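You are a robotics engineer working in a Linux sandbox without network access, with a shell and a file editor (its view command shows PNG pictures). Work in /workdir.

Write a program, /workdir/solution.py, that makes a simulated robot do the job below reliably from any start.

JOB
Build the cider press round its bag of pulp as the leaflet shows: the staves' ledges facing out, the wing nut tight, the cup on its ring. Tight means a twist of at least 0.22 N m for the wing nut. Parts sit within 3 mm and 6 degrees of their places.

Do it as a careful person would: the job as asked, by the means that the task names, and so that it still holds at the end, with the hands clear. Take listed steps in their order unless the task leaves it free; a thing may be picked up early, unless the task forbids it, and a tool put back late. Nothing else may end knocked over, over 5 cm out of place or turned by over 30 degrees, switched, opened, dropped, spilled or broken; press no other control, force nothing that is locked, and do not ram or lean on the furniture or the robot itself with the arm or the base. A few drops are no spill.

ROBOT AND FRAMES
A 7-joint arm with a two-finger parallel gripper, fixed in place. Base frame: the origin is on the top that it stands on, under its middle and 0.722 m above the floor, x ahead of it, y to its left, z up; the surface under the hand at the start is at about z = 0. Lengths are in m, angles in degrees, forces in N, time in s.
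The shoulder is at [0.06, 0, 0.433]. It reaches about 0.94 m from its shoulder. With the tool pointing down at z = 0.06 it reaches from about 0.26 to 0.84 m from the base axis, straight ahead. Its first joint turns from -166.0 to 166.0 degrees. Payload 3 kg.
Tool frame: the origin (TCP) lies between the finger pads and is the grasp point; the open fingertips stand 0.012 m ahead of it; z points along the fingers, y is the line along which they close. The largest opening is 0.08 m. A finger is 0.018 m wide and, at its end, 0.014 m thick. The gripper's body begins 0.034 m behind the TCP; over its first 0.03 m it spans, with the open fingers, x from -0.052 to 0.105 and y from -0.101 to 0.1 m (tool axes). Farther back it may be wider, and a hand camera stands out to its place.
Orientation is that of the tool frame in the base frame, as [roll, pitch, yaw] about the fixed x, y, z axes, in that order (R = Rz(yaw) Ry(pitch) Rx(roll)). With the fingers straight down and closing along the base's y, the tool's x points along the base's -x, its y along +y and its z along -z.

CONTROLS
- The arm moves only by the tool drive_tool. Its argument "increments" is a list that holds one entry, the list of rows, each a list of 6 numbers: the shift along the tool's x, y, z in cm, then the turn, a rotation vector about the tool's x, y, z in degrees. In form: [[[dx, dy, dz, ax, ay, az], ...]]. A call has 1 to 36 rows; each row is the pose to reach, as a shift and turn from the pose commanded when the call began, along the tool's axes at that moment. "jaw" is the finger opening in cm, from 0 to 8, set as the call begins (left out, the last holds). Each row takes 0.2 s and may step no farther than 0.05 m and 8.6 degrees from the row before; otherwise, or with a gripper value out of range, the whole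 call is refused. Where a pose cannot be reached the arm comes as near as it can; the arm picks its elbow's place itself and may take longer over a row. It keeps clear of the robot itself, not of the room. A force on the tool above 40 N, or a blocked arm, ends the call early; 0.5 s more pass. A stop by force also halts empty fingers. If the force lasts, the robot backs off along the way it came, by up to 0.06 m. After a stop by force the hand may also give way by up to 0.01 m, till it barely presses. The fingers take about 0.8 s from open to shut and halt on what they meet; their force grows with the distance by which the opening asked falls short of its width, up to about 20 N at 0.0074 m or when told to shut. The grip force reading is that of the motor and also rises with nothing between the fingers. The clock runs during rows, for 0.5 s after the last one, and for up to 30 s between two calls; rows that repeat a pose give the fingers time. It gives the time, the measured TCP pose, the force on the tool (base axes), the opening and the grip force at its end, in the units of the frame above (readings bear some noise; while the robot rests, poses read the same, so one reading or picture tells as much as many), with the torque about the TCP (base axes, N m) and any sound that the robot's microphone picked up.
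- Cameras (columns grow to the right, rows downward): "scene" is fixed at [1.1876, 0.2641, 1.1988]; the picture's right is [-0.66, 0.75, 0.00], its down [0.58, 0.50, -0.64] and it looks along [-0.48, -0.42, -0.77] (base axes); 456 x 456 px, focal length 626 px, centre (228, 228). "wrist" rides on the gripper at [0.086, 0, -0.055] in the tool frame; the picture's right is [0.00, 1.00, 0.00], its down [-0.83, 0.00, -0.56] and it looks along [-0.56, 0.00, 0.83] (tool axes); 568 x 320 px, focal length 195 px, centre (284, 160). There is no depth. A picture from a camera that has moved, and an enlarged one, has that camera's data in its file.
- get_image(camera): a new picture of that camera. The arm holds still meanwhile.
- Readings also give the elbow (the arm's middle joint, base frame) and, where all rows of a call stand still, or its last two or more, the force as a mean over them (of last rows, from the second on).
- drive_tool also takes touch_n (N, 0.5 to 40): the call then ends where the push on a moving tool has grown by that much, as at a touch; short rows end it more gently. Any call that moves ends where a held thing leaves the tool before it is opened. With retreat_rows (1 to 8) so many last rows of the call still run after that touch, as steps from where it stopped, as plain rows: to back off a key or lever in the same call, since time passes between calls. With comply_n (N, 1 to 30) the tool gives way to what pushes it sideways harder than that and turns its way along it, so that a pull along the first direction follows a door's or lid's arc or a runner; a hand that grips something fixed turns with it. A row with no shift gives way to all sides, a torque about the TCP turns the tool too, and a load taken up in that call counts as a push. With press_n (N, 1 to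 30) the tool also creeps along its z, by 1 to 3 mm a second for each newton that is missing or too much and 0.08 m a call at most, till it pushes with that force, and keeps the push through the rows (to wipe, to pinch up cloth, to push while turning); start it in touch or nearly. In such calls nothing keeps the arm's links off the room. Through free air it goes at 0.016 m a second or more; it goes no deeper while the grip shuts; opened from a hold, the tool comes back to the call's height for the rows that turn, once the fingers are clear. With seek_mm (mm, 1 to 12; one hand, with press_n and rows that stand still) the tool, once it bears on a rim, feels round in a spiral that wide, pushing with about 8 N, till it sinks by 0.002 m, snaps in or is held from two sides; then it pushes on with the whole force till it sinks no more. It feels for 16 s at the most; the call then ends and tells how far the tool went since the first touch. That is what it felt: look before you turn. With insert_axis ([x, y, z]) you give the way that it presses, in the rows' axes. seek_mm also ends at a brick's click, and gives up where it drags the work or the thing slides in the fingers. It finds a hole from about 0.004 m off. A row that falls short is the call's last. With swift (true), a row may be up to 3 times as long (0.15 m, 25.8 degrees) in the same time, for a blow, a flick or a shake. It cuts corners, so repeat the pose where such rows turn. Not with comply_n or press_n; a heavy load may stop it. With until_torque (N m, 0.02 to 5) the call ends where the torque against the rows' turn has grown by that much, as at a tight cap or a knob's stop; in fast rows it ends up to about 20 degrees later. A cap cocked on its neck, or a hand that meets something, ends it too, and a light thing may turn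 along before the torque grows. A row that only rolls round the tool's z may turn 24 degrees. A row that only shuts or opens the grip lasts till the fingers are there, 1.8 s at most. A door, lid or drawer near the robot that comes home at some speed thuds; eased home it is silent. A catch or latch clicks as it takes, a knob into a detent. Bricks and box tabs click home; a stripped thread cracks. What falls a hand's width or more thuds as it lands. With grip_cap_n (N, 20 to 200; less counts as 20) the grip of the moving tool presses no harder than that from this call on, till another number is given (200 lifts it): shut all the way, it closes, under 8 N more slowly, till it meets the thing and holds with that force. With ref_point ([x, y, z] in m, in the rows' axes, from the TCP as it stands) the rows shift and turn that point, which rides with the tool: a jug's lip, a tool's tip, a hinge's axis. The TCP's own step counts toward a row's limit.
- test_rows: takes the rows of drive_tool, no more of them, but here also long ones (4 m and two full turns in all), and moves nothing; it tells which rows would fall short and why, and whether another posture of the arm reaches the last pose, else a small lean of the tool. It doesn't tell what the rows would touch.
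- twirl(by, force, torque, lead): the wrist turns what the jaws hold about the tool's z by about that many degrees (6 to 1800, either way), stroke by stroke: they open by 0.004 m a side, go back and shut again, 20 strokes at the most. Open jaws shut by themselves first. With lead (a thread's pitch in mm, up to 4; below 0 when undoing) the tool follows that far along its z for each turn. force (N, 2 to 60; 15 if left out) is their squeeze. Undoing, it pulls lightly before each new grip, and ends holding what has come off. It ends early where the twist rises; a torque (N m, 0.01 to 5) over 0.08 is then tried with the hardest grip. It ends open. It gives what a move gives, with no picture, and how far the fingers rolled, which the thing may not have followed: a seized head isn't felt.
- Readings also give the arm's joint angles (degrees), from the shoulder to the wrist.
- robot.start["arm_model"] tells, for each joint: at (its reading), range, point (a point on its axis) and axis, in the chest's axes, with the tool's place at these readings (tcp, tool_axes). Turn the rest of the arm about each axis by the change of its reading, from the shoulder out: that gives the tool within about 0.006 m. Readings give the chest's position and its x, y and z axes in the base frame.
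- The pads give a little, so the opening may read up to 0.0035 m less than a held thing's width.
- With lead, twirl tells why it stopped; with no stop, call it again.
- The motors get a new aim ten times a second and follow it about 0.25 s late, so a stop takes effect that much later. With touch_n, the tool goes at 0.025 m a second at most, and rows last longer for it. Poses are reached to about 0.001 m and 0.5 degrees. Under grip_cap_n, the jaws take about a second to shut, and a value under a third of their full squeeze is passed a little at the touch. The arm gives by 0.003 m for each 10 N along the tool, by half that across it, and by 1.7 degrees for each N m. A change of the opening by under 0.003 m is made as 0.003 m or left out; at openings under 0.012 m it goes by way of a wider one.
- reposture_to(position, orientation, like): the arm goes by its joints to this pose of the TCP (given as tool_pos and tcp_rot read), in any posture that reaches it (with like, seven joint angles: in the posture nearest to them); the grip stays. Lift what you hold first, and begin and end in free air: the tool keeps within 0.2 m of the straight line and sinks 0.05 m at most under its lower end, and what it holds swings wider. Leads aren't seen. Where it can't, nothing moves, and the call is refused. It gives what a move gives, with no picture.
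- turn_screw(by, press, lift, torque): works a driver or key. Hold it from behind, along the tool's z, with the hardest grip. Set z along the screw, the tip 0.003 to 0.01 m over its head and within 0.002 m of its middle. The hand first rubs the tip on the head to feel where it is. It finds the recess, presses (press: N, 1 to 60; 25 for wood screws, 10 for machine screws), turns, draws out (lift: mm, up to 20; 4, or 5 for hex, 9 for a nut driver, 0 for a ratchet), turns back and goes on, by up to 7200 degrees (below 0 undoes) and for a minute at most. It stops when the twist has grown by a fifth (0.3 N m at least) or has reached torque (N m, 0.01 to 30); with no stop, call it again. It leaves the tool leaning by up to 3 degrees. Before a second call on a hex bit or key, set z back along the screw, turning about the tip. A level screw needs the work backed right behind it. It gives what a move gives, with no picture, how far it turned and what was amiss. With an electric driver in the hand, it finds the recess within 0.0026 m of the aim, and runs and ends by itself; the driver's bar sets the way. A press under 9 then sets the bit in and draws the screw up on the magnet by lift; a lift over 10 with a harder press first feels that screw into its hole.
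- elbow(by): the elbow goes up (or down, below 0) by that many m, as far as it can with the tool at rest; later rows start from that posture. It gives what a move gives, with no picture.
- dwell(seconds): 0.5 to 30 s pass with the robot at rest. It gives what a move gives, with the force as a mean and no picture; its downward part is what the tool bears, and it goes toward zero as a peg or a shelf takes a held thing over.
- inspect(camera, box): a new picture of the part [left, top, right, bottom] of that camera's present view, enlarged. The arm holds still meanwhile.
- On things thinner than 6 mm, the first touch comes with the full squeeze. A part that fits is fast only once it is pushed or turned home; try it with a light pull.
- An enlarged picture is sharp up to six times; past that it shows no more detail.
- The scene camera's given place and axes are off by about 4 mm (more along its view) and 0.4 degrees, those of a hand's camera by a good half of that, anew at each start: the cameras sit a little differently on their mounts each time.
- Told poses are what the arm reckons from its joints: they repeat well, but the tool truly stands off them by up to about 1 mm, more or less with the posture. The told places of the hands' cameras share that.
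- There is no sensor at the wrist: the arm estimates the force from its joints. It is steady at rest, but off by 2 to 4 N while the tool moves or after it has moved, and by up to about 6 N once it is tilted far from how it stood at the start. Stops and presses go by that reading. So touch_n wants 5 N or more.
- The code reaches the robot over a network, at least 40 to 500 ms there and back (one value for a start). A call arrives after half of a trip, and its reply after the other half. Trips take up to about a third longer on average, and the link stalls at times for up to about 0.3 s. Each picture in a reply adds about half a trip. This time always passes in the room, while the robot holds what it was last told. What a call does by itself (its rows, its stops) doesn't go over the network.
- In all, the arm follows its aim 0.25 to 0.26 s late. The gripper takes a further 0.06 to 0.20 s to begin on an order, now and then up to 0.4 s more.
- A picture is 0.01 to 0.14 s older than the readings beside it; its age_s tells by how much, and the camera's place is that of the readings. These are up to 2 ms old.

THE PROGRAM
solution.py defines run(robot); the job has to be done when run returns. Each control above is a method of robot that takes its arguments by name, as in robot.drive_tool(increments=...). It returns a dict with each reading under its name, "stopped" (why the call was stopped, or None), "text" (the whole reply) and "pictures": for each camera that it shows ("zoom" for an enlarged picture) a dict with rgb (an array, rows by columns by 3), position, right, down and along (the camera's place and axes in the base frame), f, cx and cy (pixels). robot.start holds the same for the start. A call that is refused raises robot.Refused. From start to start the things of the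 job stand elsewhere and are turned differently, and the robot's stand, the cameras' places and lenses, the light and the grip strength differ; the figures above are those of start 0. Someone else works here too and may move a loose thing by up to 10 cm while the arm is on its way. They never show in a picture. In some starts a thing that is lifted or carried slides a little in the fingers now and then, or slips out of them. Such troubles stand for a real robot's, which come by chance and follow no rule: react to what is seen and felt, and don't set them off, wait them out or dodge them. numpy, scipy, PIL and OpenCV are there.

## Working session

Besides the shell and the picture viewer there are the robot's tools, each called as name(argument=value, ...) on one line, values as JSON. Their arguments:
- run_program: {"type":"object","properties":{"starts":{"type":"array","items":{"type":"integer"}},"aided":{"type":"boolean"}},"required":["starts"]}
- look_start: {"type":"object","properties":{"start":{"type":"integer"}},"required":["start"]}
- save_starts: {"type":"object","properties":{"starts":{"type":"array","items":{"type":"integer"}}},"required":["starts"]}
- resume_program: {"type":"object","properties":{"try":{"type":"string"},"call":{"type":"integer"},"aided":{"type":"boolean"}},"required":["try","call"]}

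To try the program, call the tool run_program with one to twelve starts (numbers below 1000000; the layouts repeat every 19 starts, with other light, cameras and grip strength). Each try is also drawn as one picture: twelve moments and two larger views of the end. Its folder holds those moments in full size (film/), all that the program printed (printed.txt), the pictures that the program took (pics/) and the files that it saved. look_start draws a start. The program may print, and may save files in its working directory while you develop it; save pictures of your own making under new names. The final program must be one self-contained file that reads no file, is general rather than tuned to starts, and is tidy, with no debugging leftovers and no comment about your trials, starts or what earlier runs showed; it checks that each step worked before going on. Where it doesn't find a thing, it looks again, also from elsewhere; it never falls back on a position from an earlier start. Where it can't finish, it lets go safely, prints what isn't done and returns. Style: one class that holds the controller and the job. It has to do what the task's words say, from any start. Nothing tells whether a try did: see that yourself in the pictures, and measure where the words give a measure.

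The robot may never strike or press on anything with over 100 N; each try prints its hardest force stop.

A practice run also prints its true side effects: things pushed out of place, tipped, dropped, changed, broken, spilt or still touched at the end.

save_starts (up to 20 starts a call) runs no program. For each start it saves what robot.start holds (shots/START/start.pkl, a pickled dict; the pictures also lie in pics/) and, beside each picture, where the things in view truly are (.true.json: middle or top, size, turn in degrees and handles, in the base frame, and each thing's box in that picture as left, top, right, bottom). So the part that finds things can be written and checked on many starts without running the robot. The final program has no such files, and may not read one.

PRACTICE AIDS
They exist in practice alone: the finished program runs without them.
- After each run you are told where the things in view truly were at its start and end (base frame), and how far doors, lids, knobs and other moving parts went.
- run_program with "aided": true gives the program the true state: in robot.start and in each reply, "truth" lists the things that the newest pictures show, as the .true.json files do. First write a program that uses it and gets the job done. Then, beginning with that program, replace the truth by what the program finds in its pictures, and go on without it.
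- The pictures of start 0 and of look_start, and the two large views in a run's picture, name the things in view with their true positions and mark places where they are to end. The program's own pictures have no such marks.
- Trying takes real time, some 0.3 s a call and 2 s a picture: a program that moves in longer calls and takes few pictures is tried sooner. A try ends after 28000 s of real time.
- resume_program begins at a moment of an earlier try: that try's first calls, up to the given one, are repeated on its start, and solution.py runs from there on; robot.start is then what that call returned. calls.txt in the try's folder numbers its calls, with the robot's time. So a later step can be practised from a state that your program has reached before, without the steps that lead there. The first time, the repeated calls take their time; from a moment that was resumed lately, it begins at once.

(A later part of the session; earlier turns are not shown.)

View /workdir/start0/pics/000_scene.png

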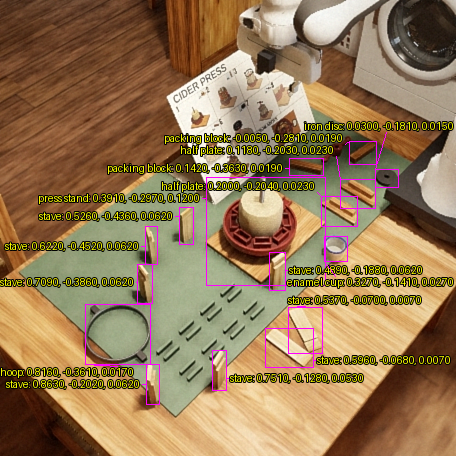

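```bash
cd /workdir && export OMP_NUM_THREADS=1 OPENBLAS_NUM_THREADS=1 && (timeout 560 python3 dev/t_plan.py 1 2 3 4 5 6 7 8 9 > /tmp/pl1.txt 2>&1 &) ; timeout 560 python3 dev/t_plan.py 10 11 12 13 14 15 16 17 18 > /tmp/pl2.txt 2>&1; sleep 5; cat /tmp/pl1.txt /tmp/pl2.txt
```

```text
1 44s st. st. st. st>>. st. st. st. stFAIL [0.15 0.67 0.01] ho. ha. ha>. bl. blFAIL [0.32 0.1  0.01] diFAIL [ 0.05  0.28 -0.  ] wi>. cu.
2 40s st>. st. st. st. st. st. st>. st>. ho. ha>. ha. bl. bl. di. wi>. cu.
3 38s st. st. st. st. st>. st. st>. st>. ho. ha. ha>. bl. blFAIL [ 0.39 -0.16  0.01] di. wi. cu.
4 27s st. st. st. st. st>>. st>. st>. st>. ho. ha. ha. blFAIL [ 0.47 -0.11  0.01] blFAIL [ 0.38 -0.24  0.01] di. wi. cu.
5 33s st. st. st>>. st>. st. st>. st>. st>. ho. ha. ha. bl. blFAIL [ 0.13 -0.43  0.01] diFAIL [-0.06 -0.24  0.01] wi. cu.
6 40s st. st. st. st. st>. st. st. st>. ho. ha>. ha. bl. blFAIL [0.39 0.15 0.01] diFAIL [0.18 0.03 0.01] wi. cu.
7 100s st>>>> st>. st. st. stFAIL [0.51 0.3  0.01] st. st. stFAIL [0.74 0.32 0.01] ho. ha. ha. bl. bl. diFAIL [ 0.11 -0.16  0.01] wi>. cuFAIL [ 0.16 -0.25  0.01]
8 35s st. st. st. st>. st. st. st. st>. ho. ha>. ha. bl.(5) bl. di. wi. cu.
9 32s st. st. st. st>. st. st>>. st. st>>>> ho. ha. ha. blFAIL [ 0.21 -0.01  0.01] blFAIL [ 0.38 -0.23  0.01] di. wi>. cu.
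10 51s st. st. st. st. st. st>. st>>>> stFAIL [0.13 0.37 0.01] ho. ha. ha. bl. blFAIL [0.43 0.27 0.01] diFAIL [ 0.2  -0.03  0.01] wi. cu.
11 33s st. st. st. st. st. st>. st>. st>. ho. ha. ha. bl. blFAIL [0.64 0.04 0.01] diFAIL [ 0.14 -0.17  0.01] wi. cu.
12 27s st. st. st. st. st. st. st. st. ho. ha. ha. bl. blFAIL [0.17 0.18 0.01] di. wi. cu.
13 41s st. st. st. st. st. st. st. st>. ho. ha. haFAIL [0.22 0.17 0.01] bl. blFAIL [0.16 0.28 0.01] diFAIL [ 0.2  -0.03  0.01] wi. cuFAIL [0.29 0.01 0.01]
14 35s st. st>. st. st>>. st. st>. st. st>. ho. ha. ha. bl. bl. di. wi. cu.
15 31s st. st. st. st>. st>. st. st. st>. ho. ha. ha. bl. blFAIL [0.44 0.2  0.01] diFAIL [0.17 0.25 0.01] wi. cu.
16 102s st. st. st. st. st>. st>. st>. stFAIL [0.22 0.58 0.01] ho. ha>. ha>. bl. bl. diFAIL [ 0.18 -0.02  0.01] wi. cu.
17 40s st. st. st. st. st>. st. st>>. st>. ho. ha>. ha. bl. bl. di. wi. cu.
18 26s st. st. st>>. st>. st. st. st. st. ho. ha. ha. bl. bl. di. wi>. cu.
```

```bash
cd /workdir && export OMP_NUM_THREADS=1 OPENBLAS_NUM_THREADS=1 && cat > dev/t_why.py <<'E'
import sys; sys.path.insert(0,'/workdir/dev')
from devlib import *
G=load(*ALL); globals().update(G)
np.set_printoptions(suppress=True,precision=2,linewidth=150,legacy='1.25')
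def tilt(T): return angle(T[:3,2],-Z)
s=int(sys.argv[1]); idx=int(sys.argv[2])
st=pickle.load(open(f'shots/{s}/start.pkl','rb')); c=CiderPress(Record(start=st))
F=[make_thing(*x) for x in pickle.load(open('data/found%d.pk'%s,'rb'))]
c.things+=F; c.mat=F[-1]; c.stand=F[0]; loose=F[1:-1]
for k,seat in enumerate(LEAFLET):
    cand=sorted([t for t in loose if t.name==seat.name],key=lambda t:np.linalg.norm((t.pose-c.stand.pose)[:2,3]))
    th=cand[0]
    if k==idx: break
    th.pose=c.stand.pose@seat.pose; loose=[t for t in loose if t is not th]
print(seat.name,fmt(G,th.pose),'in stand',fmt(G,inverse(c.stand.pose)@th.pose),'stand',fmt(G,c.stand.pose))
cl=c.clutter(th); start=site(th.pose); stations={}
seats=[site(c.stand.pose @ seat.pose @ twin, [[c.stand.pose @ at @ twin for at in seat.way]], seat, stations) for twin in seat.twins]
gs=grips_for(seat.name)
P=[g for g in gs if c.served(seat.name,start,g,cl)]
D=[g for g in gs if g.final and any(c.served(seat.name,x,g,cl) for x in seats)]
print(len(gs),'pick',len(P),'drop',len(D),'both',sum(any(g is d for d in D) for g in P))
for nm,L in (('pick',P),('drop',D)):
    for g in L[:10]: print(nm,(g.pose[:3,3]*1e3).round(1),g.pose[:3,2],'%.1f'%g.cost, [ (round(x.cost,1),round(x.room*1e3,1)) for x in ([c.served(seat.name,start,g,cl)] if nm=='pick' else [c.served(seat.name,x,g,cl) for x in seats]) if x][:2])
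E
for a in "1 12" "3 12" "4 11" "9 11" "1 13" "6 13" "13 10" "7 16" "13 16"; do echo "== $a"; python3 dev/t_why.py $a; done 2>&1 | cut -c1-170
```

```text
== 1 12
block [277.2  -9.2   7.5] [-0.04 -0.01 89.66] in stand [290.7  -9.8   1.1] [   0.01    0.2  -179.41] stand [291.8 281.3   7.5] [  0.05   0.22 -90.93]
546 pick 194 drop 124 both 87
pick [ 0.  0. 15.] [ 0. -0. -1.] 1.2 [(3.2, 6.1)]
pick [ 0.  0. 15.] [ 0. -0. -1.] 1.2 [(3.2, 6.1)]
pick [ 0.  0. 18.] [ 0.64 -0.   -0.77] 1.3 [(5.9, 6.3)]
pick [ 0.  0. 18.] [-0.5  -0.   -0.87] 1.3 [(3.2, 6.2)]
pick [ 0.  0. 18.] [ 0.5  -0.   -0.87] 1.3 [(2.8, 7.0)]
pick [ 0.  0. 18.] [-0.5  -0.   -0.87] 1.3 [(3.0, 7.0)]
pick [ 0.  0. 18.] [ 0.34 -0.   -0.94] 1.4 [(2.4, 11.3)]
pick [ 0.  0. 18.] [-0.34 -0.   -0.94] 1.4 [(2.8, 11.3)]
pick [ 0.  0. 18.] [-0.34 -0.   -0.94] 1.4 [(2.8, 11.3)]
pick [ 0.  0. 18.] [ 0.17 -0.   -0.98] 1.4 [(2.4, 19.0)]
drop [20.  0. 15.] [-0.17 -0.   -0.98] 1.5 [(6.4, 1.3), (7.9, 1.3)]
drop [-20.   0.  15.] [ 0.17 -0.   -0.98] 1.5 [(7.6, 1.3), (6.5, 1.3)]
drop [-20.   0.  15.] [ 0.17 -0.   -0.98] 1.5 [(7.9, 1.3), (6.4, 1.3)]
drop [20.  0. 15.] [-0.17 -0.   -0.98] 1.5 [(6.5, 1.3), (7.6, 1.3)]
drop [26.  0. 15.] [-0.17 -0.   -0.98] 1.6 [(6.4, 1.4), (7.5, 1.4)]
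drop [-26.   0.  15.] [ 0.17 -0.   -0.98] 1.6 [(7.5, 1.4), (6.4, 1.4)]
drop [-26.   0.  15.] [ 0.17 -0.   -0.98] 1.6 [(7.9, 1.4), (6.4, 1.4)]
drop [26.  0. 15.] [-0.17 -0.   -0.98] 1.6 [(6.4, 1.4), (7.9, 1.4)]
drop [26.  0. 15.] [ 0. -0. -1.] 1.7 [(5.8, 1.6), (8.6, 1.6)]
drop [26.  0. 15.] [ 0. -0. -1.] 1.7 [(5.8, 1.6), (8.1, 1.6)]
== 3 12
block [ 393.7 -158.9   10.4] [ 0.19 -0.09 46.8 ] in stand [-192.8  290.    -5.4] [  2.34   0.02 -98.35] stand [401.1 189.3   7.6] [  0.21   2.14 145.15]
546 pick 0 drop 124 both 0
drop [20.  0. 15.] [-0.17 -0.   -0.98] 1.5 [(6.3, 1.3), (7.4, 1.3)]
drop [-20.   0.  15.] [ 0.17 -0.   -0.98] 1.5 [(6.7, 1.3), (6.3, 1.3)]
drop [-20.   0.  15.] [ 0.17 -0.   -0.98] 1.5 [(7.4, 1.3), (6.3, 1.3)]
drop [20.  0. 15.] [-0.17 -0.   -0.98] 1.5 [(6.3, 1.3), (6.7, 1.3)]
drop [26.  0. 15.] [-0.17 -0.   -0.98] 1.6 [(6.3, 1.4), (6.7, 1.4)]
drop [-26.   0.  15.] [ 0.17 -0.   -0.98] 1.6 [(6.7, 1.4), (6.3, 1.4)]
drop [-26.   0.  15.] [ 0.17 -0.   -0.98] 1.6 [(7.4, 1.4), (6.3, 1.4)]
drop [26.  0. 15.] [-0.17 -0.   -0.98] 1.6 [(6.3, 1.4), (7.4, 1.4)]
drop [26.  0. 15.] [ 0. -0. -1.] 1.7 [(5.7, 1.6), (6.1, 1.6)]
drop [26.  0. 15.] [ 0. -0. -1.] 1.7 [(5.7, 1.6), (5.7, 1.6)]
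== 4 11
block [ 470.5 -108.1    9. ] [-0.26  0.03 51.63] in stand [-229.4   67.8    0.5] [ -0.28  -0.02 -52.88] stand [478.6 130.9   8.5] [  0.06   0.01 104.51]
546 pick 0 drop 152 both 0
drop [20.  0. 15.] [-0.17 -0.   -0.98] 1.5 [(5.3, 1.5), (5.3, 1.5)]
drop [-20.   0.  15.] [ 0.17 -0.   -0.98] 1.5 [(5.4, 1.5), (5.3, 1.5)]
drop [-20.   0.  15.] [ 0.17 -0.   -0.98] 1.5 [(5.3, 1.5), (5.3, 1.5)]
drop [20.  0. 15.] [-0.17 -0.   -0.98] 1.5 [(5.3, 1.5), (5.4, 1.5)]
drop [26.  0. 15.] [-0.17 -0.   -0.98] 1.6 [(5.6, 1.4), (5.7, 1.4)]
drop [-26.   0.  15.] [ 0.17 -0.   -0.98] 1.6 [(5.7, 1.4), (5.6, 1.4)]
drop [-26.   0.  15.] [ 0.17 -0.   -0.98] 1.6 [(5.6, 1.4), (5.6, 1.4)]
drop [26.  0. 15.] [-0.17 -0.   -0.98] 1.6 [(5.6, 1.4), (5.6, 1.4)]
drop [26.  0. 18.] [-0.77 -0.   -0.64] 1.7 [(3.3, 3.1), (3.7, 2.5)]
drop [-26.   0.  18.] [ 0.77 -0.   -0.64] 1.7 [(3.7, 2.5), (3.3, 3.1)]
== 9 11
block [205.6  -8.8   7.7] [ -0.57   0.46 105.82] in stand [ 117.  -147.5   -0.2] [  -0.57    0.6  -120.54] stand [393.1 -26.    7.7] [  -0.12    0.08 -133.64]
546 pick 0 drop 152 both 0
drop [20.  0. 15.] [-0.17 -0.   -0.98] 1.5 [(7.9, 1.5), (5.4, 1.5)]
drop [-20.   0.  15.] [ 0.17 -0.   -0.98] 1.5 [(5.4, 1.5), (7.9, 1.5)]
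drop [-20.   0.  15.] [ 0.17 -0.   -0.98] 1.5 [(5.4, 1.5), (7.9, 1.5)]
drop [20.  0. 15.] [-0.17 -0.   -0.98] 1.5 [(7.9, 1.5), (5.4, 1.5)]
drop [26.  0. 15.] [-0.17 -0.   -0.98] 1.6 [(8.5, 1.4), (5.7, 1.4)]
drop [-26.   0.  15.] [ 0.17 -0.   -0.98] 1.6 [(5.7, 1.4), (8.5, 1.4)]
drop [-26.   0.  15.] [ 0.17 -0.   -0.98] 1.6 [(5.7, 1.4), (8.5, 1.4)]
drop [26.  0. 15.] [-0.17 -0.   -0.98] 1.6 [(8.5, 1.4), (5.7, 1.4)]
drop [26.  0. 18.] [-0.77 -0.   -0.64] 1.7 [(4.7, 3.1), (3.6, 2.5)]
drop [-26.   0.  18.] [ 0.77 -0.   -0.64] 1.7 [(3.6, 2.5), (4.7, 3.1)]
== 1 13
disc [ 48.7 275.7  -1. ] [ 0.15  0.14 88.55] in stand [   9.5 -243.    -8.3] [  0.19   0.35 179.48] stand [291.8 281.3   7.5] [  0.05   0.22 -90.93]
594 pick 0 drop 18 both 0
drop [ 0.   0.  13.5] [ 0.  0. -1.] 6.0 [(5.7, 1.5), (4.1, 3.2)]
drop [ 0.   0.  13.5] [ 0.  0. -1.] 6.0 [(5.7, 1.5), (4.1, 3.2)]
drop [ 0.   0.  13.5] [ 0.  0. -1.] 6.0 [(5.8, 1.5), (5.7, 1.5)]
drop [ 0.   0.  13.5] [ 0.  0. -1.] 6.0 [(5.8, 1.5), (5.7, 1.5)]
drop [ 0.   0.  13.5] [ 0.  0. -1.] 6.0 [(5.7, 1.5), (5.8, 1.5)]
drop [ 0.   0.  13.5] [ 0.  0. -1.] 6.0 [(6.2, 1.5), (5.8, 1.5)]
drop [ 0.   0.  13.5] [ 0.  0. -1.] 6.0 [(5.7, 1.5), (5.7, 1.5)]
drop [ 0.   0.  13.5] [ 0.  0. -1.] 6.0 [(5.7, 1.5), (6.2, 1.5)]
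drop [ 0.   0.  13.5] [ 0. -0. -1.] 6.0 [(5.8, 1.5), (5.7, 1.5)]
drop [ 0.   0.  13.5] [ 0. -0. -1.] 6.0 [(6.1, 1.5), (5.7, 1.5)]
== 6 13
disc [184.3  33.   10. ] [ 0.04 -0.07 88.13] in stand [ 389.5 -109.6    1.6] [  0.07  -0.08 178.76] stand [298.2 421.3   8.4] [  0.03  -0.01 -90.63]
594 pick 0 drop 18 both 0
drop [ 0.   0.  13.5] [ 0.  0. -1.] 6.0 [(5.2, 1.5), (3.1, 3.2)]
drop [ 0.   0.  13.5] [ 0.  0. -1.] 6.0 [(5.2, 1.5), (3.1, 3.2)]
drop [ 0.   0.  13.5] [ 0.  0. -1.] 6.0 [(5.2, 1.5), (5.2, 1.5)]
drop [ 0.   0.  13.5] [ 0.  0. -1.] 6.0 [(5.2, 1.5), (5.2, 1.5)]
drop [ 0.   0.  13.5] [ 0.  0. -1.] 6.0 [(5.2, 1.5), (5.2, 1.5)]
drop [ 0.   0.  13.5] [ 0.  0. -1.] 6.0 [(5.2, 1.5), (5.2, 1.5)]
drop [ 0.   0.  13.5] [ 0.  0. -1.] 6.0 [(5.2, 1.5), (5.2, 1.5)]
drop [ 0.   0.  13.5] [ 0.  0. -1.] 6.0 [(5.2, 1.5), (5.2, 1.5)]
drop [ 0.   0.  13.5] [ 0. -0. -1.] 6.0 [(5.2, 1.5), (5.2, 1.5)]
drop [ 0.   0.  13.5] [ 0. -0. -1.] 6.0 [(5.2, 1.5), (5.2, 1.5)]
== 13 10
half plate [ 273.  -115.7    9. ] [ 0.06 -0.23  0.13] in stand [ -15.5 -411.5    0.2] [ 0.09 -0.29  1.34] stand [297.1 295.4   8.6] [-0.03  0.06 -1.2 ]
748 pick 375 drop 12 both 6
pick [26.  0. 25.] [ 0. -0. -1.] 1.6 [(1.7, 20.0)]
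pick [26.  0. 25.] [ 0. -0. -1.] 1.6 [(1.7, 20.0)]
pick [26.  0. 28.] [ 0.    0.77 -0.64] 1.6 [(1.8, 20.0)]
pick [26.  0. 28.] [-0.   -0.64 -0.77] 1.7 [(2.6, 13.0)]
pick [26.  0. 28.] [ 0.    0.64 -0.77] 1.7 [(3.0, 8.8)]
pick [26.  0. 28.] [ 0.    0.64 -0.77] 1.7 [(2.7, 20.0)]
pick [26.  0. 28.] [ 0.    0.87 -0.5 ] 1.7 [(2.2, 11.6)]
pick [ 26. -16.  28.] [ 0.    0.77 -0.64] 1.7 [(1.7, 20.0)]
pick [ 26. -16.  25.] [ 0. -0. -1.] 1.7 [(1.7, 20.0)]
pick [ 26. -16.  25.] [ 0. -0. -1.] 1.7 [(1.7, 20.0)]
drop [ 26. -22.  34.] [ 0.    0.5  -0.87] 3.2 [(4.7, 1.7)]
drop [ 26. -22.  34.] [ 0.    0.5  -0.87] 3.2 [(4.4, 1.7)]
drop [26. 22. 34.] [ 0.   -0.5  -0.87] 3.2 [(6.2, 1.7)]
drop [26. 22. 34.] [ 0.   -0.5  -0.87] 3.2 [(6.2, 1.7)]
drop [ 26. -22.  34.] [ 0.    0.64 -0.77] 3.9 [(4.7, 1.6)]
drop [ 26. -22.  34.] [ 0.    0.64 -0.77] 3.9 [(4.8, 1.6)]
drop [26. 22. 34.] [-0.   -0.64 -0.77] 3.9 [(6.8, 1.8)]
drop [26. 22. 34.] [-0.   -0.64 -0.77] 3.9 [(6.9, 1.8)]
drop [ 26. -22.  34.] [ 0.    0.77 -0.64] 4.4 [(5.3, 1.5)]
drop [ 26. -22.  34.] [ 0.    0.77 -0.64] 4.4 [(5.4, 1.5)]
== 7 16
cup [271.6  80.8  22.7] [   1.17    0.05 -152.61] in stand [117.   -0.   15.8] [ 0.  0. -0.] stand [375.6 134.3   7. ] [   1.17    0.05 -152.61]
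468 pick 0 drop 0 both 0
== 13 16
cup [414.1 293.   24.3] [-0.03  0.06 -1.2 ] in stand [117.   -0.   15.8] [0. 0. 0.] stand [297.1 295.4   8.6] [-0.03  0.06 -1.2 ]
468 pick 0 drop 0 both 0
```

```bash
cd /workdir && export OMP_NUM_THREADS=1 OPENBLAS_NUM_THREADS=1 && cat > dev/t_map.py <<'E'
import sys; sys.path.insert(0,'/workdir/dev')
from devlib import *
G=load(*ALL); globals().update(G)
def draw(F,title,S=600,x0=-.25,y0=-.8,W=1.2,H=1.6):
    im=np.full((int(W*S),int(H*S),3),255,np.uint8)
    def px(p): return np.c_[(H+y0-p[:,1])*S,(W+x0-p[:,0])*S]
    for t in [make_thing('pedestal',np.eye(4))]+F[::-1]:
        P=carry(t.pose,t.shape.skin)
        if t.name=='mat':
            cv2.polylines(im,[px(carry(t.pose,np.array([[-.469,-.259,0],[.469,-.259,0],[.469,.259,0],[-.469,.259,0]]))).astype(np.int32)],True,(0,160,0),1)
        if t.name=='pedestal': P=P[P[:,2]<.11]
        col={'mat':(120,200,120),'stand':(60,60,200),'stave':(0,160,220),'block':(0,0,120),'disc':(0,0,0),'cup':(255,100,0),'pedestal':(170,170,170),'half plate':(200,0,200)}.get(t.name,(90,90,90))
        q=px(P).astype(int); q=q[(q>=0).all(1)&(q[:,0]<im.shape[1])&(q[:,1]<im.shape[0])]; im[q[:,1],q[:,0]]=col
    cv2.circle(im,tuple(px(np.array([[.06,0]]))[0].astype(int).tolist()),int(.26*S),(200,200,200))
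    cv2.putText(im,title,(5,25),0,.9,(0,0,0),2); return im
if __name__=='__main__':
    ims=[draw([make_thing(*x) for x in pickle.load(open('data/found%d.pk'%int(s),'rb'))],s,S=420) for s in sys.argv[1:]]
    grid(ims,3,'pics/map.png')
E
python3 dev/t_map.py 3 4 9 1 6 13 7 10 16; python3 - <<'E'
import pickle
for s in range(19):
    tr=pickle.load(open('/workdir/data/survey%d.pk'%s,'rb'))[2]
    print(s,[(t['centre'],t['tilt']) for t in tr if t['name']=='press stand'])
E
```

```text
0 [([0.391, -0.297, 0.12], 0)]
1 [([0.291, 0.252, 0.12], 0)]
2 [([0.152, 0.377, 0.118], 2)]
3 [([0.376, 0.208, 0.117], 2)]
4 [([0.472, 0.158, 0.12], 0)]
5 [([0.393, -0.304, 0.12], 0)]
6 [([0.3, 0.395, 0.12], 0)]
7 [([0.349, 0.124, 0.119], 1)]
8 [([0.299, 0.347, 0.12], 0)]
9 [([0.375, -0.047, 0.12], 0)]
10 [([0.301, 0.333, 0.12], 0)]
11 [([0.504, 0.085, 0.12], 0)]
12 [([0.307, 0.265, 0.12], 0)]
13 [([0.324, 0.294, 0.12], 0)]
14 [([0.517, 0.089, 0.12], 0)]
15 [([0.307, 0.345, 0.12], 0)]
16 [([0.296, 0.34, 0.12], 0)]
17 [([0.299, 0.347, 0.12], 0)]
18 [([0.453, 0.034, 0.12], 0)]
```

View /workdir/pics/map.png

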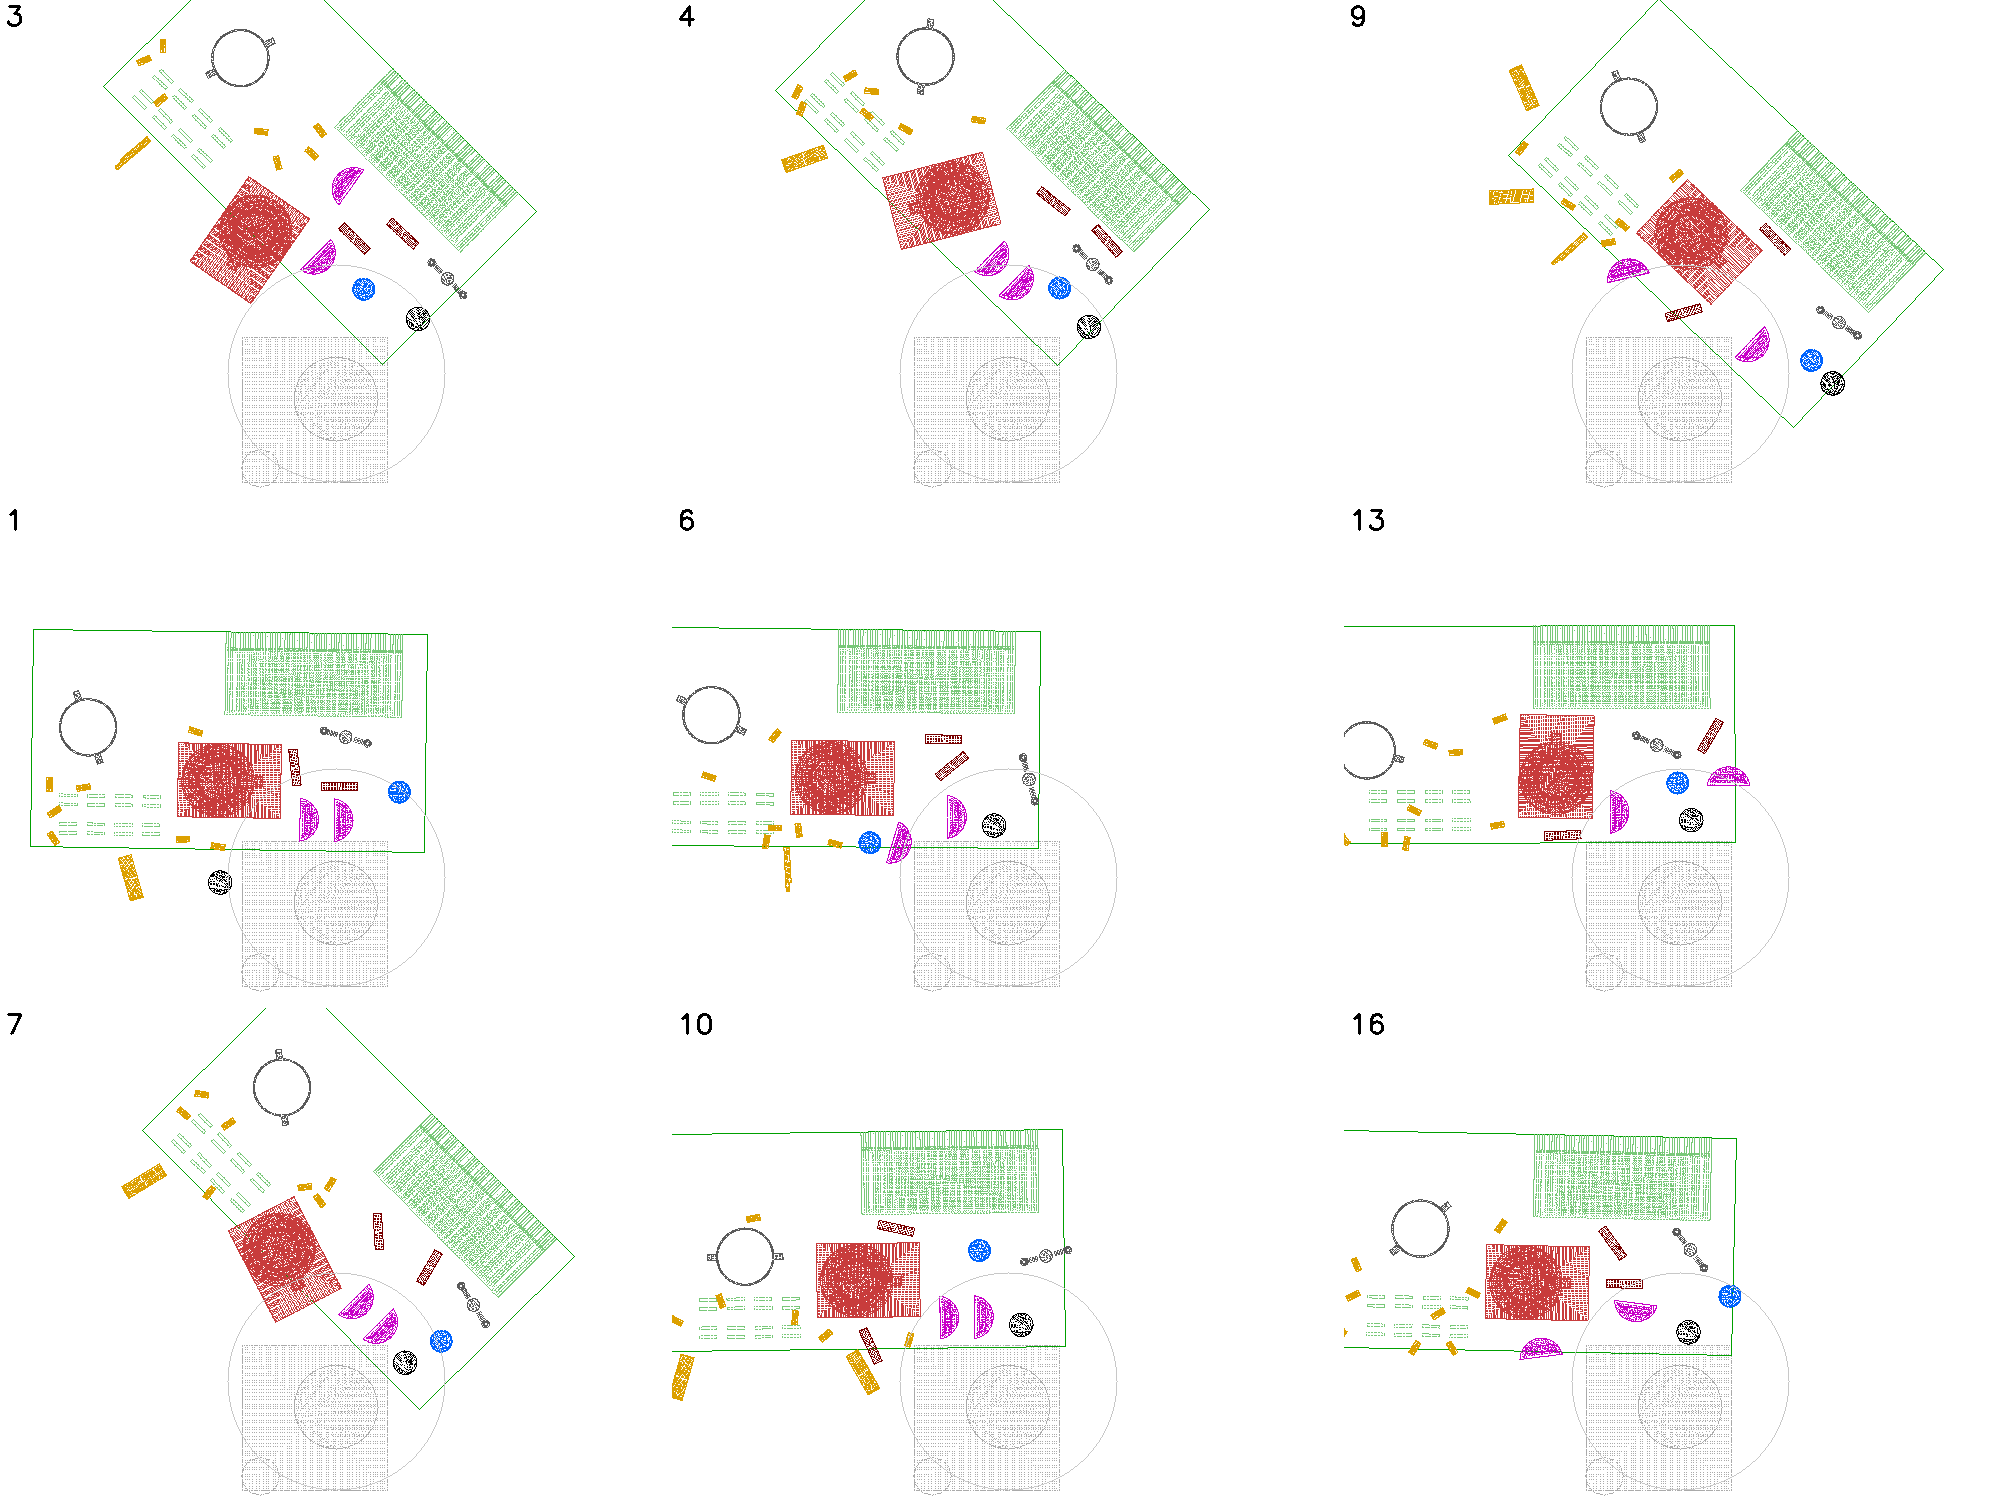

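```bash
cd /workdir && export OMP_NUM_THREADS=1 OPENBLAS_NUM_THREADS=1 && cat > dev/t_why2.py <<'E'
import sys; sys.path.insert(0,'/workdir/dev')
from devlib import *
from collections import Counter
G=load(*ALL); globals().update(G)
np.set_printoptions(suppress=True,precision=2,linewidth=150,legacy='1.25')
def tilt(T): return angle(T[:3,2],-Z)
def setup(s,idx):
    st=pickle.load(open(f'shots/{s}/start.pkl','rb')); c=CiderPress(Record(start=st))
    F=[make_thing(*x) for x in pickle.load(open('data/found%d.pk'%s,'rb'))]
    c.things+=F; c.mat=F[-1]; c.stand=F[0]; loose=F[1:-1]
    for k,seat in enumerate(LEAFLET):
        cand=sorted([t for t in loose if t.name==seat.name],key=lambda t:np.linalg.norm((t.pose-c.stand.pose)[:2,3]))
        th=cand[0]
        if k==idx: break
        th.pose=c.stand.pose@seat.pose; loose=[t for t in loose if t is not th]
    return c,th,seat
if __name__=='__main__':
  for a in sys.argv[1:]:
    c,th,seat=setup(*map(int,a.split(',')))
    cl=c.clutter(th); C=Counter(); L=[]
    for g in grips_for(th.name):
        tool=th.pose@g.pose
        if tool[2,2]>-.45 or not clears_part(th.name,g): continue
        J=c.postures(tool)
        pts=cl.data[cl.query_ball_point(tool[:3,3]-.07*tool[:3,2],.25)]
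        r=c.hand_room(tool,min(.08,g.width+.007),pts,70)
        ar=c.arm_room(J[:,0],cl) if len(J) else [-1]
        C[(len(J)>0,r>.0025,max(ar)>.01)]+=1
        if len(J): L.append((min(r*4,max(ar)),r,max(ar),tilt(tool),g.pose[2,3],J[np.argmax(ar),0],c.air((tool@shift(z=-.06))[None],cl)[0]))
    print(a,th.name,th.pose[:3,3],'ik,hand,arm:',dict(C))
    for l in sorted(L,key=lambda l:-l[0])[:4]: print('   hand %.1f arm %.1f tilt %.0f z %.1f'%(l[1]*1e3,l[2]*1e3,l[3],l[4]*1e3),l[5].round(),'air %.0f'%(l[6]*1e3))
E
python3 dev/t_why2.py 1,13 5,13 6,13 7,13 10,13 11,13 13,13 15,13 16,13 7,15 13,15 13,10 1,7 10,7 16,7 7,4 7,7
```

```text
1,13 disc [ 0.05  0.28 -0.  ] ik,hand,arm: {(False, False, False): 16, (True, False, False): 254, (True, False, True): 324}
   hand -1.9 arm 23.4 tilt 0 z 13.5 [100.  45. -10. 161. -17. -26.  60.] air -11
   hand -1.9 arm 23.4 tilt 0 z 13.5 [ 100.   45.  -10.  161.  -17.  -26. -120.] air -11
   hand -2.0 arm 23.4 tilt 0 z 13.5 [ 90.  44.   3. 161.   4. -25.  60.] air -11
   hand -2.0 arm 23.4 tilt 0 z 13.5 [  90.   44.    3.  161.    4.  -25. -120.] air -11
5,13 disc [-0.06 -0.24  0.01] ik,hand,arm: {(True, False, True): 492, (False, False, False): 16, (True, False, False): 86}
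   hand 1.6 arm 65.1 tilt 1 z 13.5 [-132.   41.    2.  142. -140.    3.   48.] air 28
   hand 1.6 arm 65.1 tilt 1 z 13.5 [-136.   41.    4.  143. -135.    4. -138.] air 28
   hand 0.2 arm 73.1 tilt 1 z 13.5 [-153.   42.   15.  147. -123.   13. -138.] air 20
   hand 0.2 arm 73.1 tilt 1 z 13.5 [-153.   42.   15.  147. -123.   13.   42.] air 20
6,13 disc [0.18 0.03 0.01] ik,hand,arm: {(True, False, False): 522, (True, False, True): 34, (False, False, False): 38}
   hand -4.5 arm -15.6 tilt 20 z 13.5 [ -22.   49.    6.  149. -154.   -1.  -12.] air 4
   hand -4.6 arm -4.0 tilt 20 z 13.5 [  -6.   48.    0.  147. -156.   -5.  -18.] air 26
   hand -4.6 arm -3.1 tilt 20 z 13.5 [  15.   42.   -8.  157. -117.    8. -102.] air -7
   hand -4.5 arm -18.5 tilt 20 z 13.5 [ -21.   49.    6.  149. -159.   -2. -186.] air 4
7,13 disc [ 0.11 -0.16  0.01] ik,hand,arm: {(True, False, True): 142, (True, False, False): 428, (False, False, False): 24}
   hand -3.4 arm -5.3 tilt 10 z 13.5 [-118.   45.   13.  152. -148.    9.   -6.] air -3
   hand -3.4 arm -5.3 tilt 10 z 13.5 [-118.   45.   13.  152. -148.    9. -186.] air -3
   hand -3.5 arm -8.0 tilt 10 z 13.5 [-32.  45. -13. 152. 151.   9.   0.] air -17
   hand -3.5 arm -8.0 tilt 10 z 13.5 [ -32.   45.  -13.  152.  151.    9. -180.] air -17
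10,13 disc [ 0.2  -0.03  0.01] ik,hand,arm: {(True, False, False): 498, (True, False, True): 64, (False, False, False): 32}
   hand -2.8 arm -11.3 tilt 0 z 13.5 [ -71.   46.   21.  162. -149.   31.  -36.] air -5
   hand -3.0 arm -12.4 tilt 0 z 13.5 [-92. -62. 149. 168. 145.  52.  84.] air 10
   hand -2.9 arm -15.7 tilt 0 z 13.5 [ 77.  57. -30. 167. 144.  46. 114.] air -1
   hand -3.0 arm -17.1 tilt 0 z 13.5 [ -74.   47.   22.  163. -149.   31.  -78.] air 14
11,13 disc [ 0.14 -0.17  0.01] ik,hand,arm: {(True, False, True): 228, (True, False, False): 342, (False, False, False): 24}
   hand -0.6 arm 29.2 tilt 0 z 13.5 [-153.  -62.  142.  163.  134.   49.   96.] air 15
   hand -1.2 arm 29.2 tilt 0 z 13.5 [-110.   43.   19.  156. -143.   21.  -36.] air 16
   hand -2.0 arm 29.2 tilt 0 z 13.5 [ -88.   41.    8.  152. -156.   14.  -30.] air 17
   hand -3.4 arm 29.2 tilt 0 z 13.5 [ -86.   40.    7.  152. -158.   13.  -66.] air 1
13,13 disc [ 0.2  -0.03  0.01] ik,hand,arm: {(True, False, False): 509, (True, False, True): 49, (False, False, False): 36}
   hand -1.7 arm -4.8 tilt 10 z 13.5 [ -48.   44.    9.  156. -141.   13.  -48.] air 6
   hand -1.7 arm -6.3 tilt 10 z 13.5 [ -60.   46.   14.  157. -141.   15.  -36.] air -3
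   hand -2.0 arm -6.7 tilt 10 z 13.5 [-113.  -53.  150.  164.  126.   40.  102.] air 28
   hand -2.3 arm -4.7 tilt 10 z 13.5 [-94. -61. 146. 165. 127.  49.  96.] air 29
15,13 disc [0.17 0.25 0.01] ik,hand,arm: {(True, False, False): 250, (False, False, False): 20, (True, False, True): 324}
   hand -2.0 arm 8.8 tilt 10 z 13.5 [ 111.   44.  -24.  148.  150.   19. -108.] air 0
   hand -2.0 arm 8.8 tilt 10 z 13.5 [ -11.   58.   41.  155. -137.   43.  -78.] air 0
   hand -2.6 arm 9.3 tilt 10 z 13.5 [  34.   40.   18.  149. -141.   22. -204.] air -2
   hand -2.6 arm 9.3 tilt 10 z 13.5 [  41.   39.   14.  148. -143.   20.  -18.] air -2
16,13 disc [ 0.18 -0.02  0.01] ik,hand,arm: {(True, False, False): 531, (True, False, True): 27, (False, False, False): 36}
   hand -5.7 arm -24.3 tilt 10 z 13.5 [ 26.  45.  -8. 157. 147.  14.  42.] air 12
   hand -6.2 arm -24.2 tilt 10 z 13.5 [ -36.   45.    5.  155. -157.   10.  -24.] air -4
   hand -6.2 arm -21.3 tilt 10 z 13.5 [-91. -59. 151. 166. 132.  44.  78.] air -2
   hand -6.6 arm -22.3 tilt 10 z 13.5 [ -1.  42.  -0. 158. 149.  15.  78.] air -16
7,15 cup [ 0.16 -0.25  0.01] ik,hand,arm: {(True, True, True): 309, (True, False, True): 103, (False, False, False): 9, (False, True, False): 7, (True, False, False): 38, (True, True, False): 2}
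   hand 20.0 arm 90.2 tilt 40 z 26.0 [-133.   47.   33.  153.   -6.   19.   42.] air 51
   hand 20.0 arm 82.7 tilt 40 z 26.0 [-153.   65.   45.  145.  -55.   47.   66.] air 51
   hand 20.0 arm 82.5 tilt 40 z 26.0 [-84.  37.   7. 145.  15.  37.   6.] air 51
   hand 20.0 arm 82.3 tilt 40 z 26.0 [-104.   42.   24.  143.  -26.   43.   24.] air 51
13,15 cup [0.29 0.01 0.01] ik,hand,arm: {(True, True, True): 279, (True, False, True): 41, (True, False, False): 100, (True, True, False): 36, (False, False, False): 6, (False, True, False): 6}
   hand 20.0 arm 83.0 tilt 40 z 26.0 [-12.  35.   5. 152.  23.  32.   0.] air 52
   hand 20.0 arm 82.9 tilt 40 z 26.0 [-17.  38.  17. 149. -46.  42.  18.] air 52
   hand 20.0 arm 87.4 tilt 20 z 26.0 [  -6.   47.   -8.  136. -144.  -21.  -18.] air 62
   hand 20.0 arm 91.7 tilt 20 z 26.0 [  16.   50.  -25.  138. -126.  -27.  -48.] air 62
13,10 half plate [ 0.27 -0.12  0.01] ik,hand,arm: {(True, True, True): 377, (True, False, True): 140, (True, False, False): 17}
   hand 20.0 arm 91.9 tilt 40 z 28.0 [-73.  41.  26. 152.  23.  23.  18.] air 60
   hand 20.0 arm 80.8 tilt 0 z 25.0 [-160.  -42.  154.  150.  119.   20.  -30.] air 49
   hand 20.0 arm 80.8 tilt 0 z 25.0 [ -53.   39.    8.  146. -131.    6.   -6.] air 49
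   hand 20.0 arm 87.7 tilt 30 z 28.0 [ -80.   62.   39.  127.  147.  -28. -108.] air 58
1,7 stave [0.15 0.67 0.01] ik,hand,arm: {(False, True, False): 104, (True, True, False): 4, (True, True, True): 283, (True, False, True): 25, (False, False, False): 16, (True, False, False): 2}
   hand 20.0 arm 96.6 tilt 60 z 70.0 [  90.   54.   -1.   98. -106.   47.  -30.] air 66
   hand 20.0 arm 111.3 tilt 20 z 72.0 [ 64.  67.  31.  71. -45.  70. -18.] air 97
   hand 20.0 arm 96.6 tilt 60 z 70.0 [-113.  -58. -153.  101. -120.   65.  -36.] air 69
   hand 20.0 arm 101.9 tilt 30 z 72.0 [ 66.  77.  39.  56. -56.  88. -18.] air 96
10,7 stave [0.12 0.76 0.01] ik,hand,arm: {(False, False, False): 203, (True, False, True): 106, (False, True, False): 2, (True, True, True): 4}
   hand 8.4 arm 74.6 tilt 2 z 50.0 [-80. -88. 154.  40.  32.  55.  96.] air 52
   hand 8.4 arm 101.9 tilt 2 z 50.0 [ 93.  85.  -8.  41.  10.  52. -78.] air 52
   hand 7.1 arm 96.0 tilt 2 z 25.0 [ 89.  82.  -3.  47.   3.  49. -78.] air 51
   hand 7.1 arm 76.9 tilt 2 z 25.0 [-77. -88. 145.  45.  44.  55.  90.] air 51
16,7 stave [0.18 0.81 0.01] ik,hand,arm: {(True, True, True): 155, (False, True, False): 243, (True, False, True): 11, (False, False, False): 25}
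   hand 20.0 arm 84.0 tilt 60 z 70.0 [  81.   73.    2.   62. -115.   28.  -48.] air 60
   hand 20.0 arm 86.5 tilt 60 z 70.0 [  67.   74.   25.   68. -131.   40.  -54.] air 60
   hand 20.0 arm 114.4 tilt 30 z 72.0 [ 80.  82.  -6.  40.  44.  52. -90.] air 86
   hand 20.0 arm 113.0 tilt 50 z 70.0 [-85. -74. 157.  65. -74.  10. -66.] air 69
7,4 stave [0.67 0.26 0.01] ik,hand,arm: {(True, False, True): 61, (True, True, True): 271, (False, False, False): 88, (False, True, False): 14}
   hand 20.0 arm 112.2 tilt 20 z 72.0 [ 51.  55. -26. 101.  76.  21. -66.] air 71
   hand 20.0 arm 122.0 tilt 30 z 72.0 [ 10.  60.  19.  78. 152. -16.   6.] air 79
   hand 20.0 arm 128.7 tilt 30 z 72.0 [ 40.  53. -12.  99.  99.   9. -96.] air 79
   hand 20.0 arm 89.4 tilt 40 z 72.0 [-111.  -67.  134.  104.  133.   34. -102.] air 69
7,7 stave [0.74 0.32 0.01] ik,hand,arm: {(False, True, False): 153, (True, False, True): 31, (True, True, True): 236, (False, False, False): 14}
   hand 20.0 arm 137.4 tilt 20 z 72.0 [ 71.  91. -66.  76.  82.  47.   6.] air 95
   hand 20.0 arm 134.6 tilt 20 z 72.0 [  16.   63.   11.   79.  -44.   28. -114.] air 95
   hand 20.0 arm 132.6 tilt 30 z 72.0 [  29.   61.   -6.   83.  -46.   16. -102.] air 89
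   hand 20.0 arm 136.8 tilt 30 z 72.0 [-105.  -92.  116.   80.   84.   34.    6.] air 89
```

```bash
cd /workdir && export OMP_NUM_THREADS=1 OPENBLAS_NUM_THREADS=1 && sed -i 's/round_pinches(56, 12, (8.5, 11, 13.5)/round_pinches(56, 12, (11, 13.5, 16.5)/' dev/p4b_grips.py && cat > dev/t_seats.py <<'E'
import sys; sys.path.insert(0,'/workdir/dev')
from t_why2 import *
for s in map(int,sys.argv[1:]):
    out=[]
    for idx in range(16):
        c,th,seat=setup(s,idx); cl=c.clutter(th); stations={}
        seats=[site(c.stand.pose @ seat.pose @ twin, [[c.stand.pose @ at @ twin for at in seat.way]], seat, stations) for twin in seat.twins]
        D=[x.cost for g in grips_for(seat.name) if g.final for x in (c.served(seat.name,x,g,cl) for x in seats[:2]) if x]
        out.append('%s%d(%.0f)'%(seat.name[:2],len(D),min(D or [0])))
    print(s,*out,flush=True)
E
(python3 dev/t_seats.py 0 1 2 3 4 5 6 7 8 > /tmp/a.txt &); python3 dev/t_seats.py 9 10 11 12 13 14 15 16 17 18 > /tmp/b.txt; cat /tmp/a.txt /tmp/b.txt; python3 dev/t_why2.py 1,13 5,13 6,13 7,13 10,13 11,13 13,13 15,13 16,13 | grep -A2 disc
```

```text
0 st30(2) st30(1) st30(1) st30(2) st2(4) st2(3) st2(3) st2(4) ho88(2) ha12(4) ha12(4) bl304(1) bl248(5) di36(3) wi8(2) cu68(2)
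1 st22(3) st30(1) st30(2) st6(5) st2(4) st2(4) st2(5) st0(0) ho70(2) ha6(4) ha8(5) bl304(1) bl236(5) di36(4) wi8(2) cu60(2)
2 st20(2) st6(5) st30(2) st30(1) st2(5) st2(5) st2(4) st2(4) ho66(2) ha7(4) ha8(4) bl274(2) bl206(5) di36(3) wi8(2) cu54(1)
3 st6(4) st14(4) st30(1) st30(1) st2(6) st2(4) st2(4) st2(4) ho70(2) ha10(4) ha12(4) bl264(2) bl236(5) di36(3) wi8(2) cu64(2)
4 st30(2) st11(2) st30(1) st30(1) st2(4) st2(4) st2(3) st2(4) ho88(2) ha12(4) ha10(4) bl304(2) bl248(5) di36(3) wi8(2) cu92(2)
5 st30(2) st30(1) st30(1) st30(2) st2(4) st2(3) st2(3) st2(4) ho88(2) ha12(4) ha12(4) bl304(1) bl248(5) di36(3) wi8(2) cu72(2)
6 st30(2) st30(1) st30(1) st12(2) st2(4) st2(3) st2(3) st2(4) ho88(2) ha9(4) ha10(4) bl304(1) bl248(5) di36(3) wi8(2) cu64(2)
7 st0(0) st30(2) st30(1) st16(3) st0(0) st2(4) st2(4) st0(0) ho44(1) ha12(6) ha10(5) bl196(2) bl176(5) di36(4) wi8(3) cu0(0)
8 st30(2) st30(1) st30(1) st6(2) st2(4) st2(3) st2(5) st2(4) ho88(2) ha9(4) ha9(4) bl304(1) bl248(5) di36(3) wi8(2) cu68(2)
9 st6(7) st30(1) st30(2) st20(3) st2(5) st2(4) st2(6) st0(0) ho74(2) ha10(4) ha12(5) bl304(2) bl216(5) di36(5) wi8(3) cu62(2)
10 st30(2) st30(1) st30(1) st6(2) st2(4) st2(3) st0(0) st2(4) ho88(2) ha8(4) ha10(4) bl304(1) bl248(5) di36(3) wi8(2) cu68(2)
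11 st30(2) st30(1) st30(1) st30(2) st2(4) st2(3) st2(3) st2(4) ho88(2) ha12(4) ha12(4) bl304(1) bl248(5) di36(3) wi8(2) cu68(2)
12 st22(3) st30(1) st30(2) st6(4) st2(4) st2(4) st1(5) st2(7) ho76(2) ha6(4) ha10(4) bl304(1) bl248(5) di36(3) wi8(2) cu64(2)
13 st30(1) st30(1) st6(4) st22(3) st2(4) st2(5) st2(7) st2(4) ho60(2) ha12(4) ha12(4) bl270(2) bl224(5) di36(3) wi8(2) cu0(0)
14 st30(2) st30(1) st30(1) st30(2) st2(3) st2(3) st2(3) st2(4) ho88(2) ha12(4) ha12(4) bl304(1) bl248(5) di36(3) wi8(2) cu76(2)
15 st30(2) st30(1) st30(1) st14(2) st2(4) st2(3) st2(4) st2(4) ho88(2) ha9(4) ha10(4) bl304(1) bl248(5) di36(3) wi8(2) cu76(2)
16 st30(2) st30(1) st30(1) st6(2) st2(4) st2(3) st2(5) st2(4) ho88(2) ha8(4) ha9(4) bl304(1) bl248(5) di36(3) wi8(2) cu68(2)
17 st30(2) st30(1) st30(1) st9(2) st2(4) st2(3) st2(5) st2(4) ho88(2) ha9(4) ha9(4) bl304(1) bl248(5) di36(3) wi8(2) cu66(2)
18 st30(2) st30(1) st30(1) st30(2) st2(4) st2(3) st2(4) st2(5) ho88(2) ha12(4) ha12(4) bl304(1) bl248(5) di36(3) wi8(1) cu76(2)
1,13 disc [ 0.05  0.28 -0.  ] ik,hand,arm: {(False, False, False): 10, (True, False, False): 144, (True, False, True): 206}
   hand -1.9 arm 23.4 tilt 0 z 13.5 [100.  45. -10. 161. -17. -26.  60.] air -11
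   hand -1.9 arm 23.4 tilt 0 z 13.5 [ 100.   45.  -10.  161.  -17.  -26. -120.] air -11
--
5,13 disc [-0.06 -0.24  0.01] ik,hand,arm: {(True, False, True): 310, (True, False, False): 40, (False, False, False): 10}
   hand 1.6 arm 65.1 tilt 1 z 13.5 [-132.   41.    2.  142. -140.    3.   48.] air 28
   hand 1.6 arm 65.1 tilt 1 z 13.5 [-136.   41.    4.  143. -135.    4. -138.] air 28
--
6,13 disc [0.18 0.03 0.01] ik,hand,arm: {(True, False, False): 319, (True, False, True): 17, (False, False, False): 24}
   hand -4.5 arm -15.6 tilt 20 z 13.5 [ -22.   49.    6.  149. -154.   -1.  -12.] air 4
   hand -4.6 arm -4.0 tilt 20 z 13.5 [  -6.   48.    0.  147. -156.   -5.  -18.] air 26
--
7,13 disc [ 0.11 -0.16  0.01] ik,hand,arm: {(True, False, True): 86, (True, False, False): 258, (False, False, False): 16}
   hand -3.4 arm -5.3 tilt 10 z 13.5 [-118.   45.   13.  152. -148.    9.   -6.] air -3
   hand -3.4 arm -5.3 tilt 10 z 13.5 [-118.   45.   13.  152. -148.    9. -186.] air -3
--
10,13 disc [ 0.2  -0.03  0.01] ik,hand,arm: {(True, False, False): 305, (True, False, True): 35, (False, False, False): 20}
   hand -2.8 arm -11.3 tilt 0 z 13.5 [ -71.   46.   21.  162. -149.   31.  -36.] air -5
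   hand -3.0 arm -12.4 tilt 0 z 13.5 [-92. -62. 149. 168. 145.  52.  84.] air 10
--
11,13 disc [ 0.14 -0.17  0.01] ik,hand,arm: {(True, False, True): 140, (True, False, False): 204, (False, False, False): 16}
   hand -0.6 arm 29.2 tilt 0 z 13.5 [-153.  -62.  142.  163.  134.   49.   96.] air 15
   hand -1.2 arm 29.2 tilt 0 z 13.5 [-110.   43.   19.  156. -143.   21.  -36.] air 16
--
13,13 disc [ 0.2  -0.03  0.01] ik,hand,arm: {(True, False, False): 307, (True, False, True): 29, (False, False, False): 24}
   hand -1.7 arm -4.8 tilt 10 z 13.5 [ -48.   44.    9.  156. -141.   13.  -48.] air 6
   hand -1.7 arm -6.3 tilt 10 z 13.5 [ -60.   46.   14.  157. -141.   15.  -36.] air -3
--
15,13 disc [0.17 0.25 0.01] ik,hand,arm: {(True, False, False): 142, (False, False, False): 12, (True, False, True): 206}
   hand -2.0 arm 8.8 tilt 10 z 13.5 [ 111.   44.  -24.  148.  150.   19. -108.] air 0
   hand -2.0 arm 8.8 tilt 10 z 13.5 [ -11.   58.   41.  155. -137.   43.  -78.] air 0
--
16,13 disc [ 0.18 -0.02  0.01] ik,hand,arm: {(True, False, False): 322, (True, False, True): 14, (False, False, False): 24}
   hand -5.7 arm -24.3 tilt 10 z 13.5 [ 26.  45.  -8. 157. 147.  14.  42.] air 12
   hand -6.2 arm -24.2 tilt 10 z 13.5 [ -36.   45.    5.  155. -157.   10.  -24.] air -4
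```

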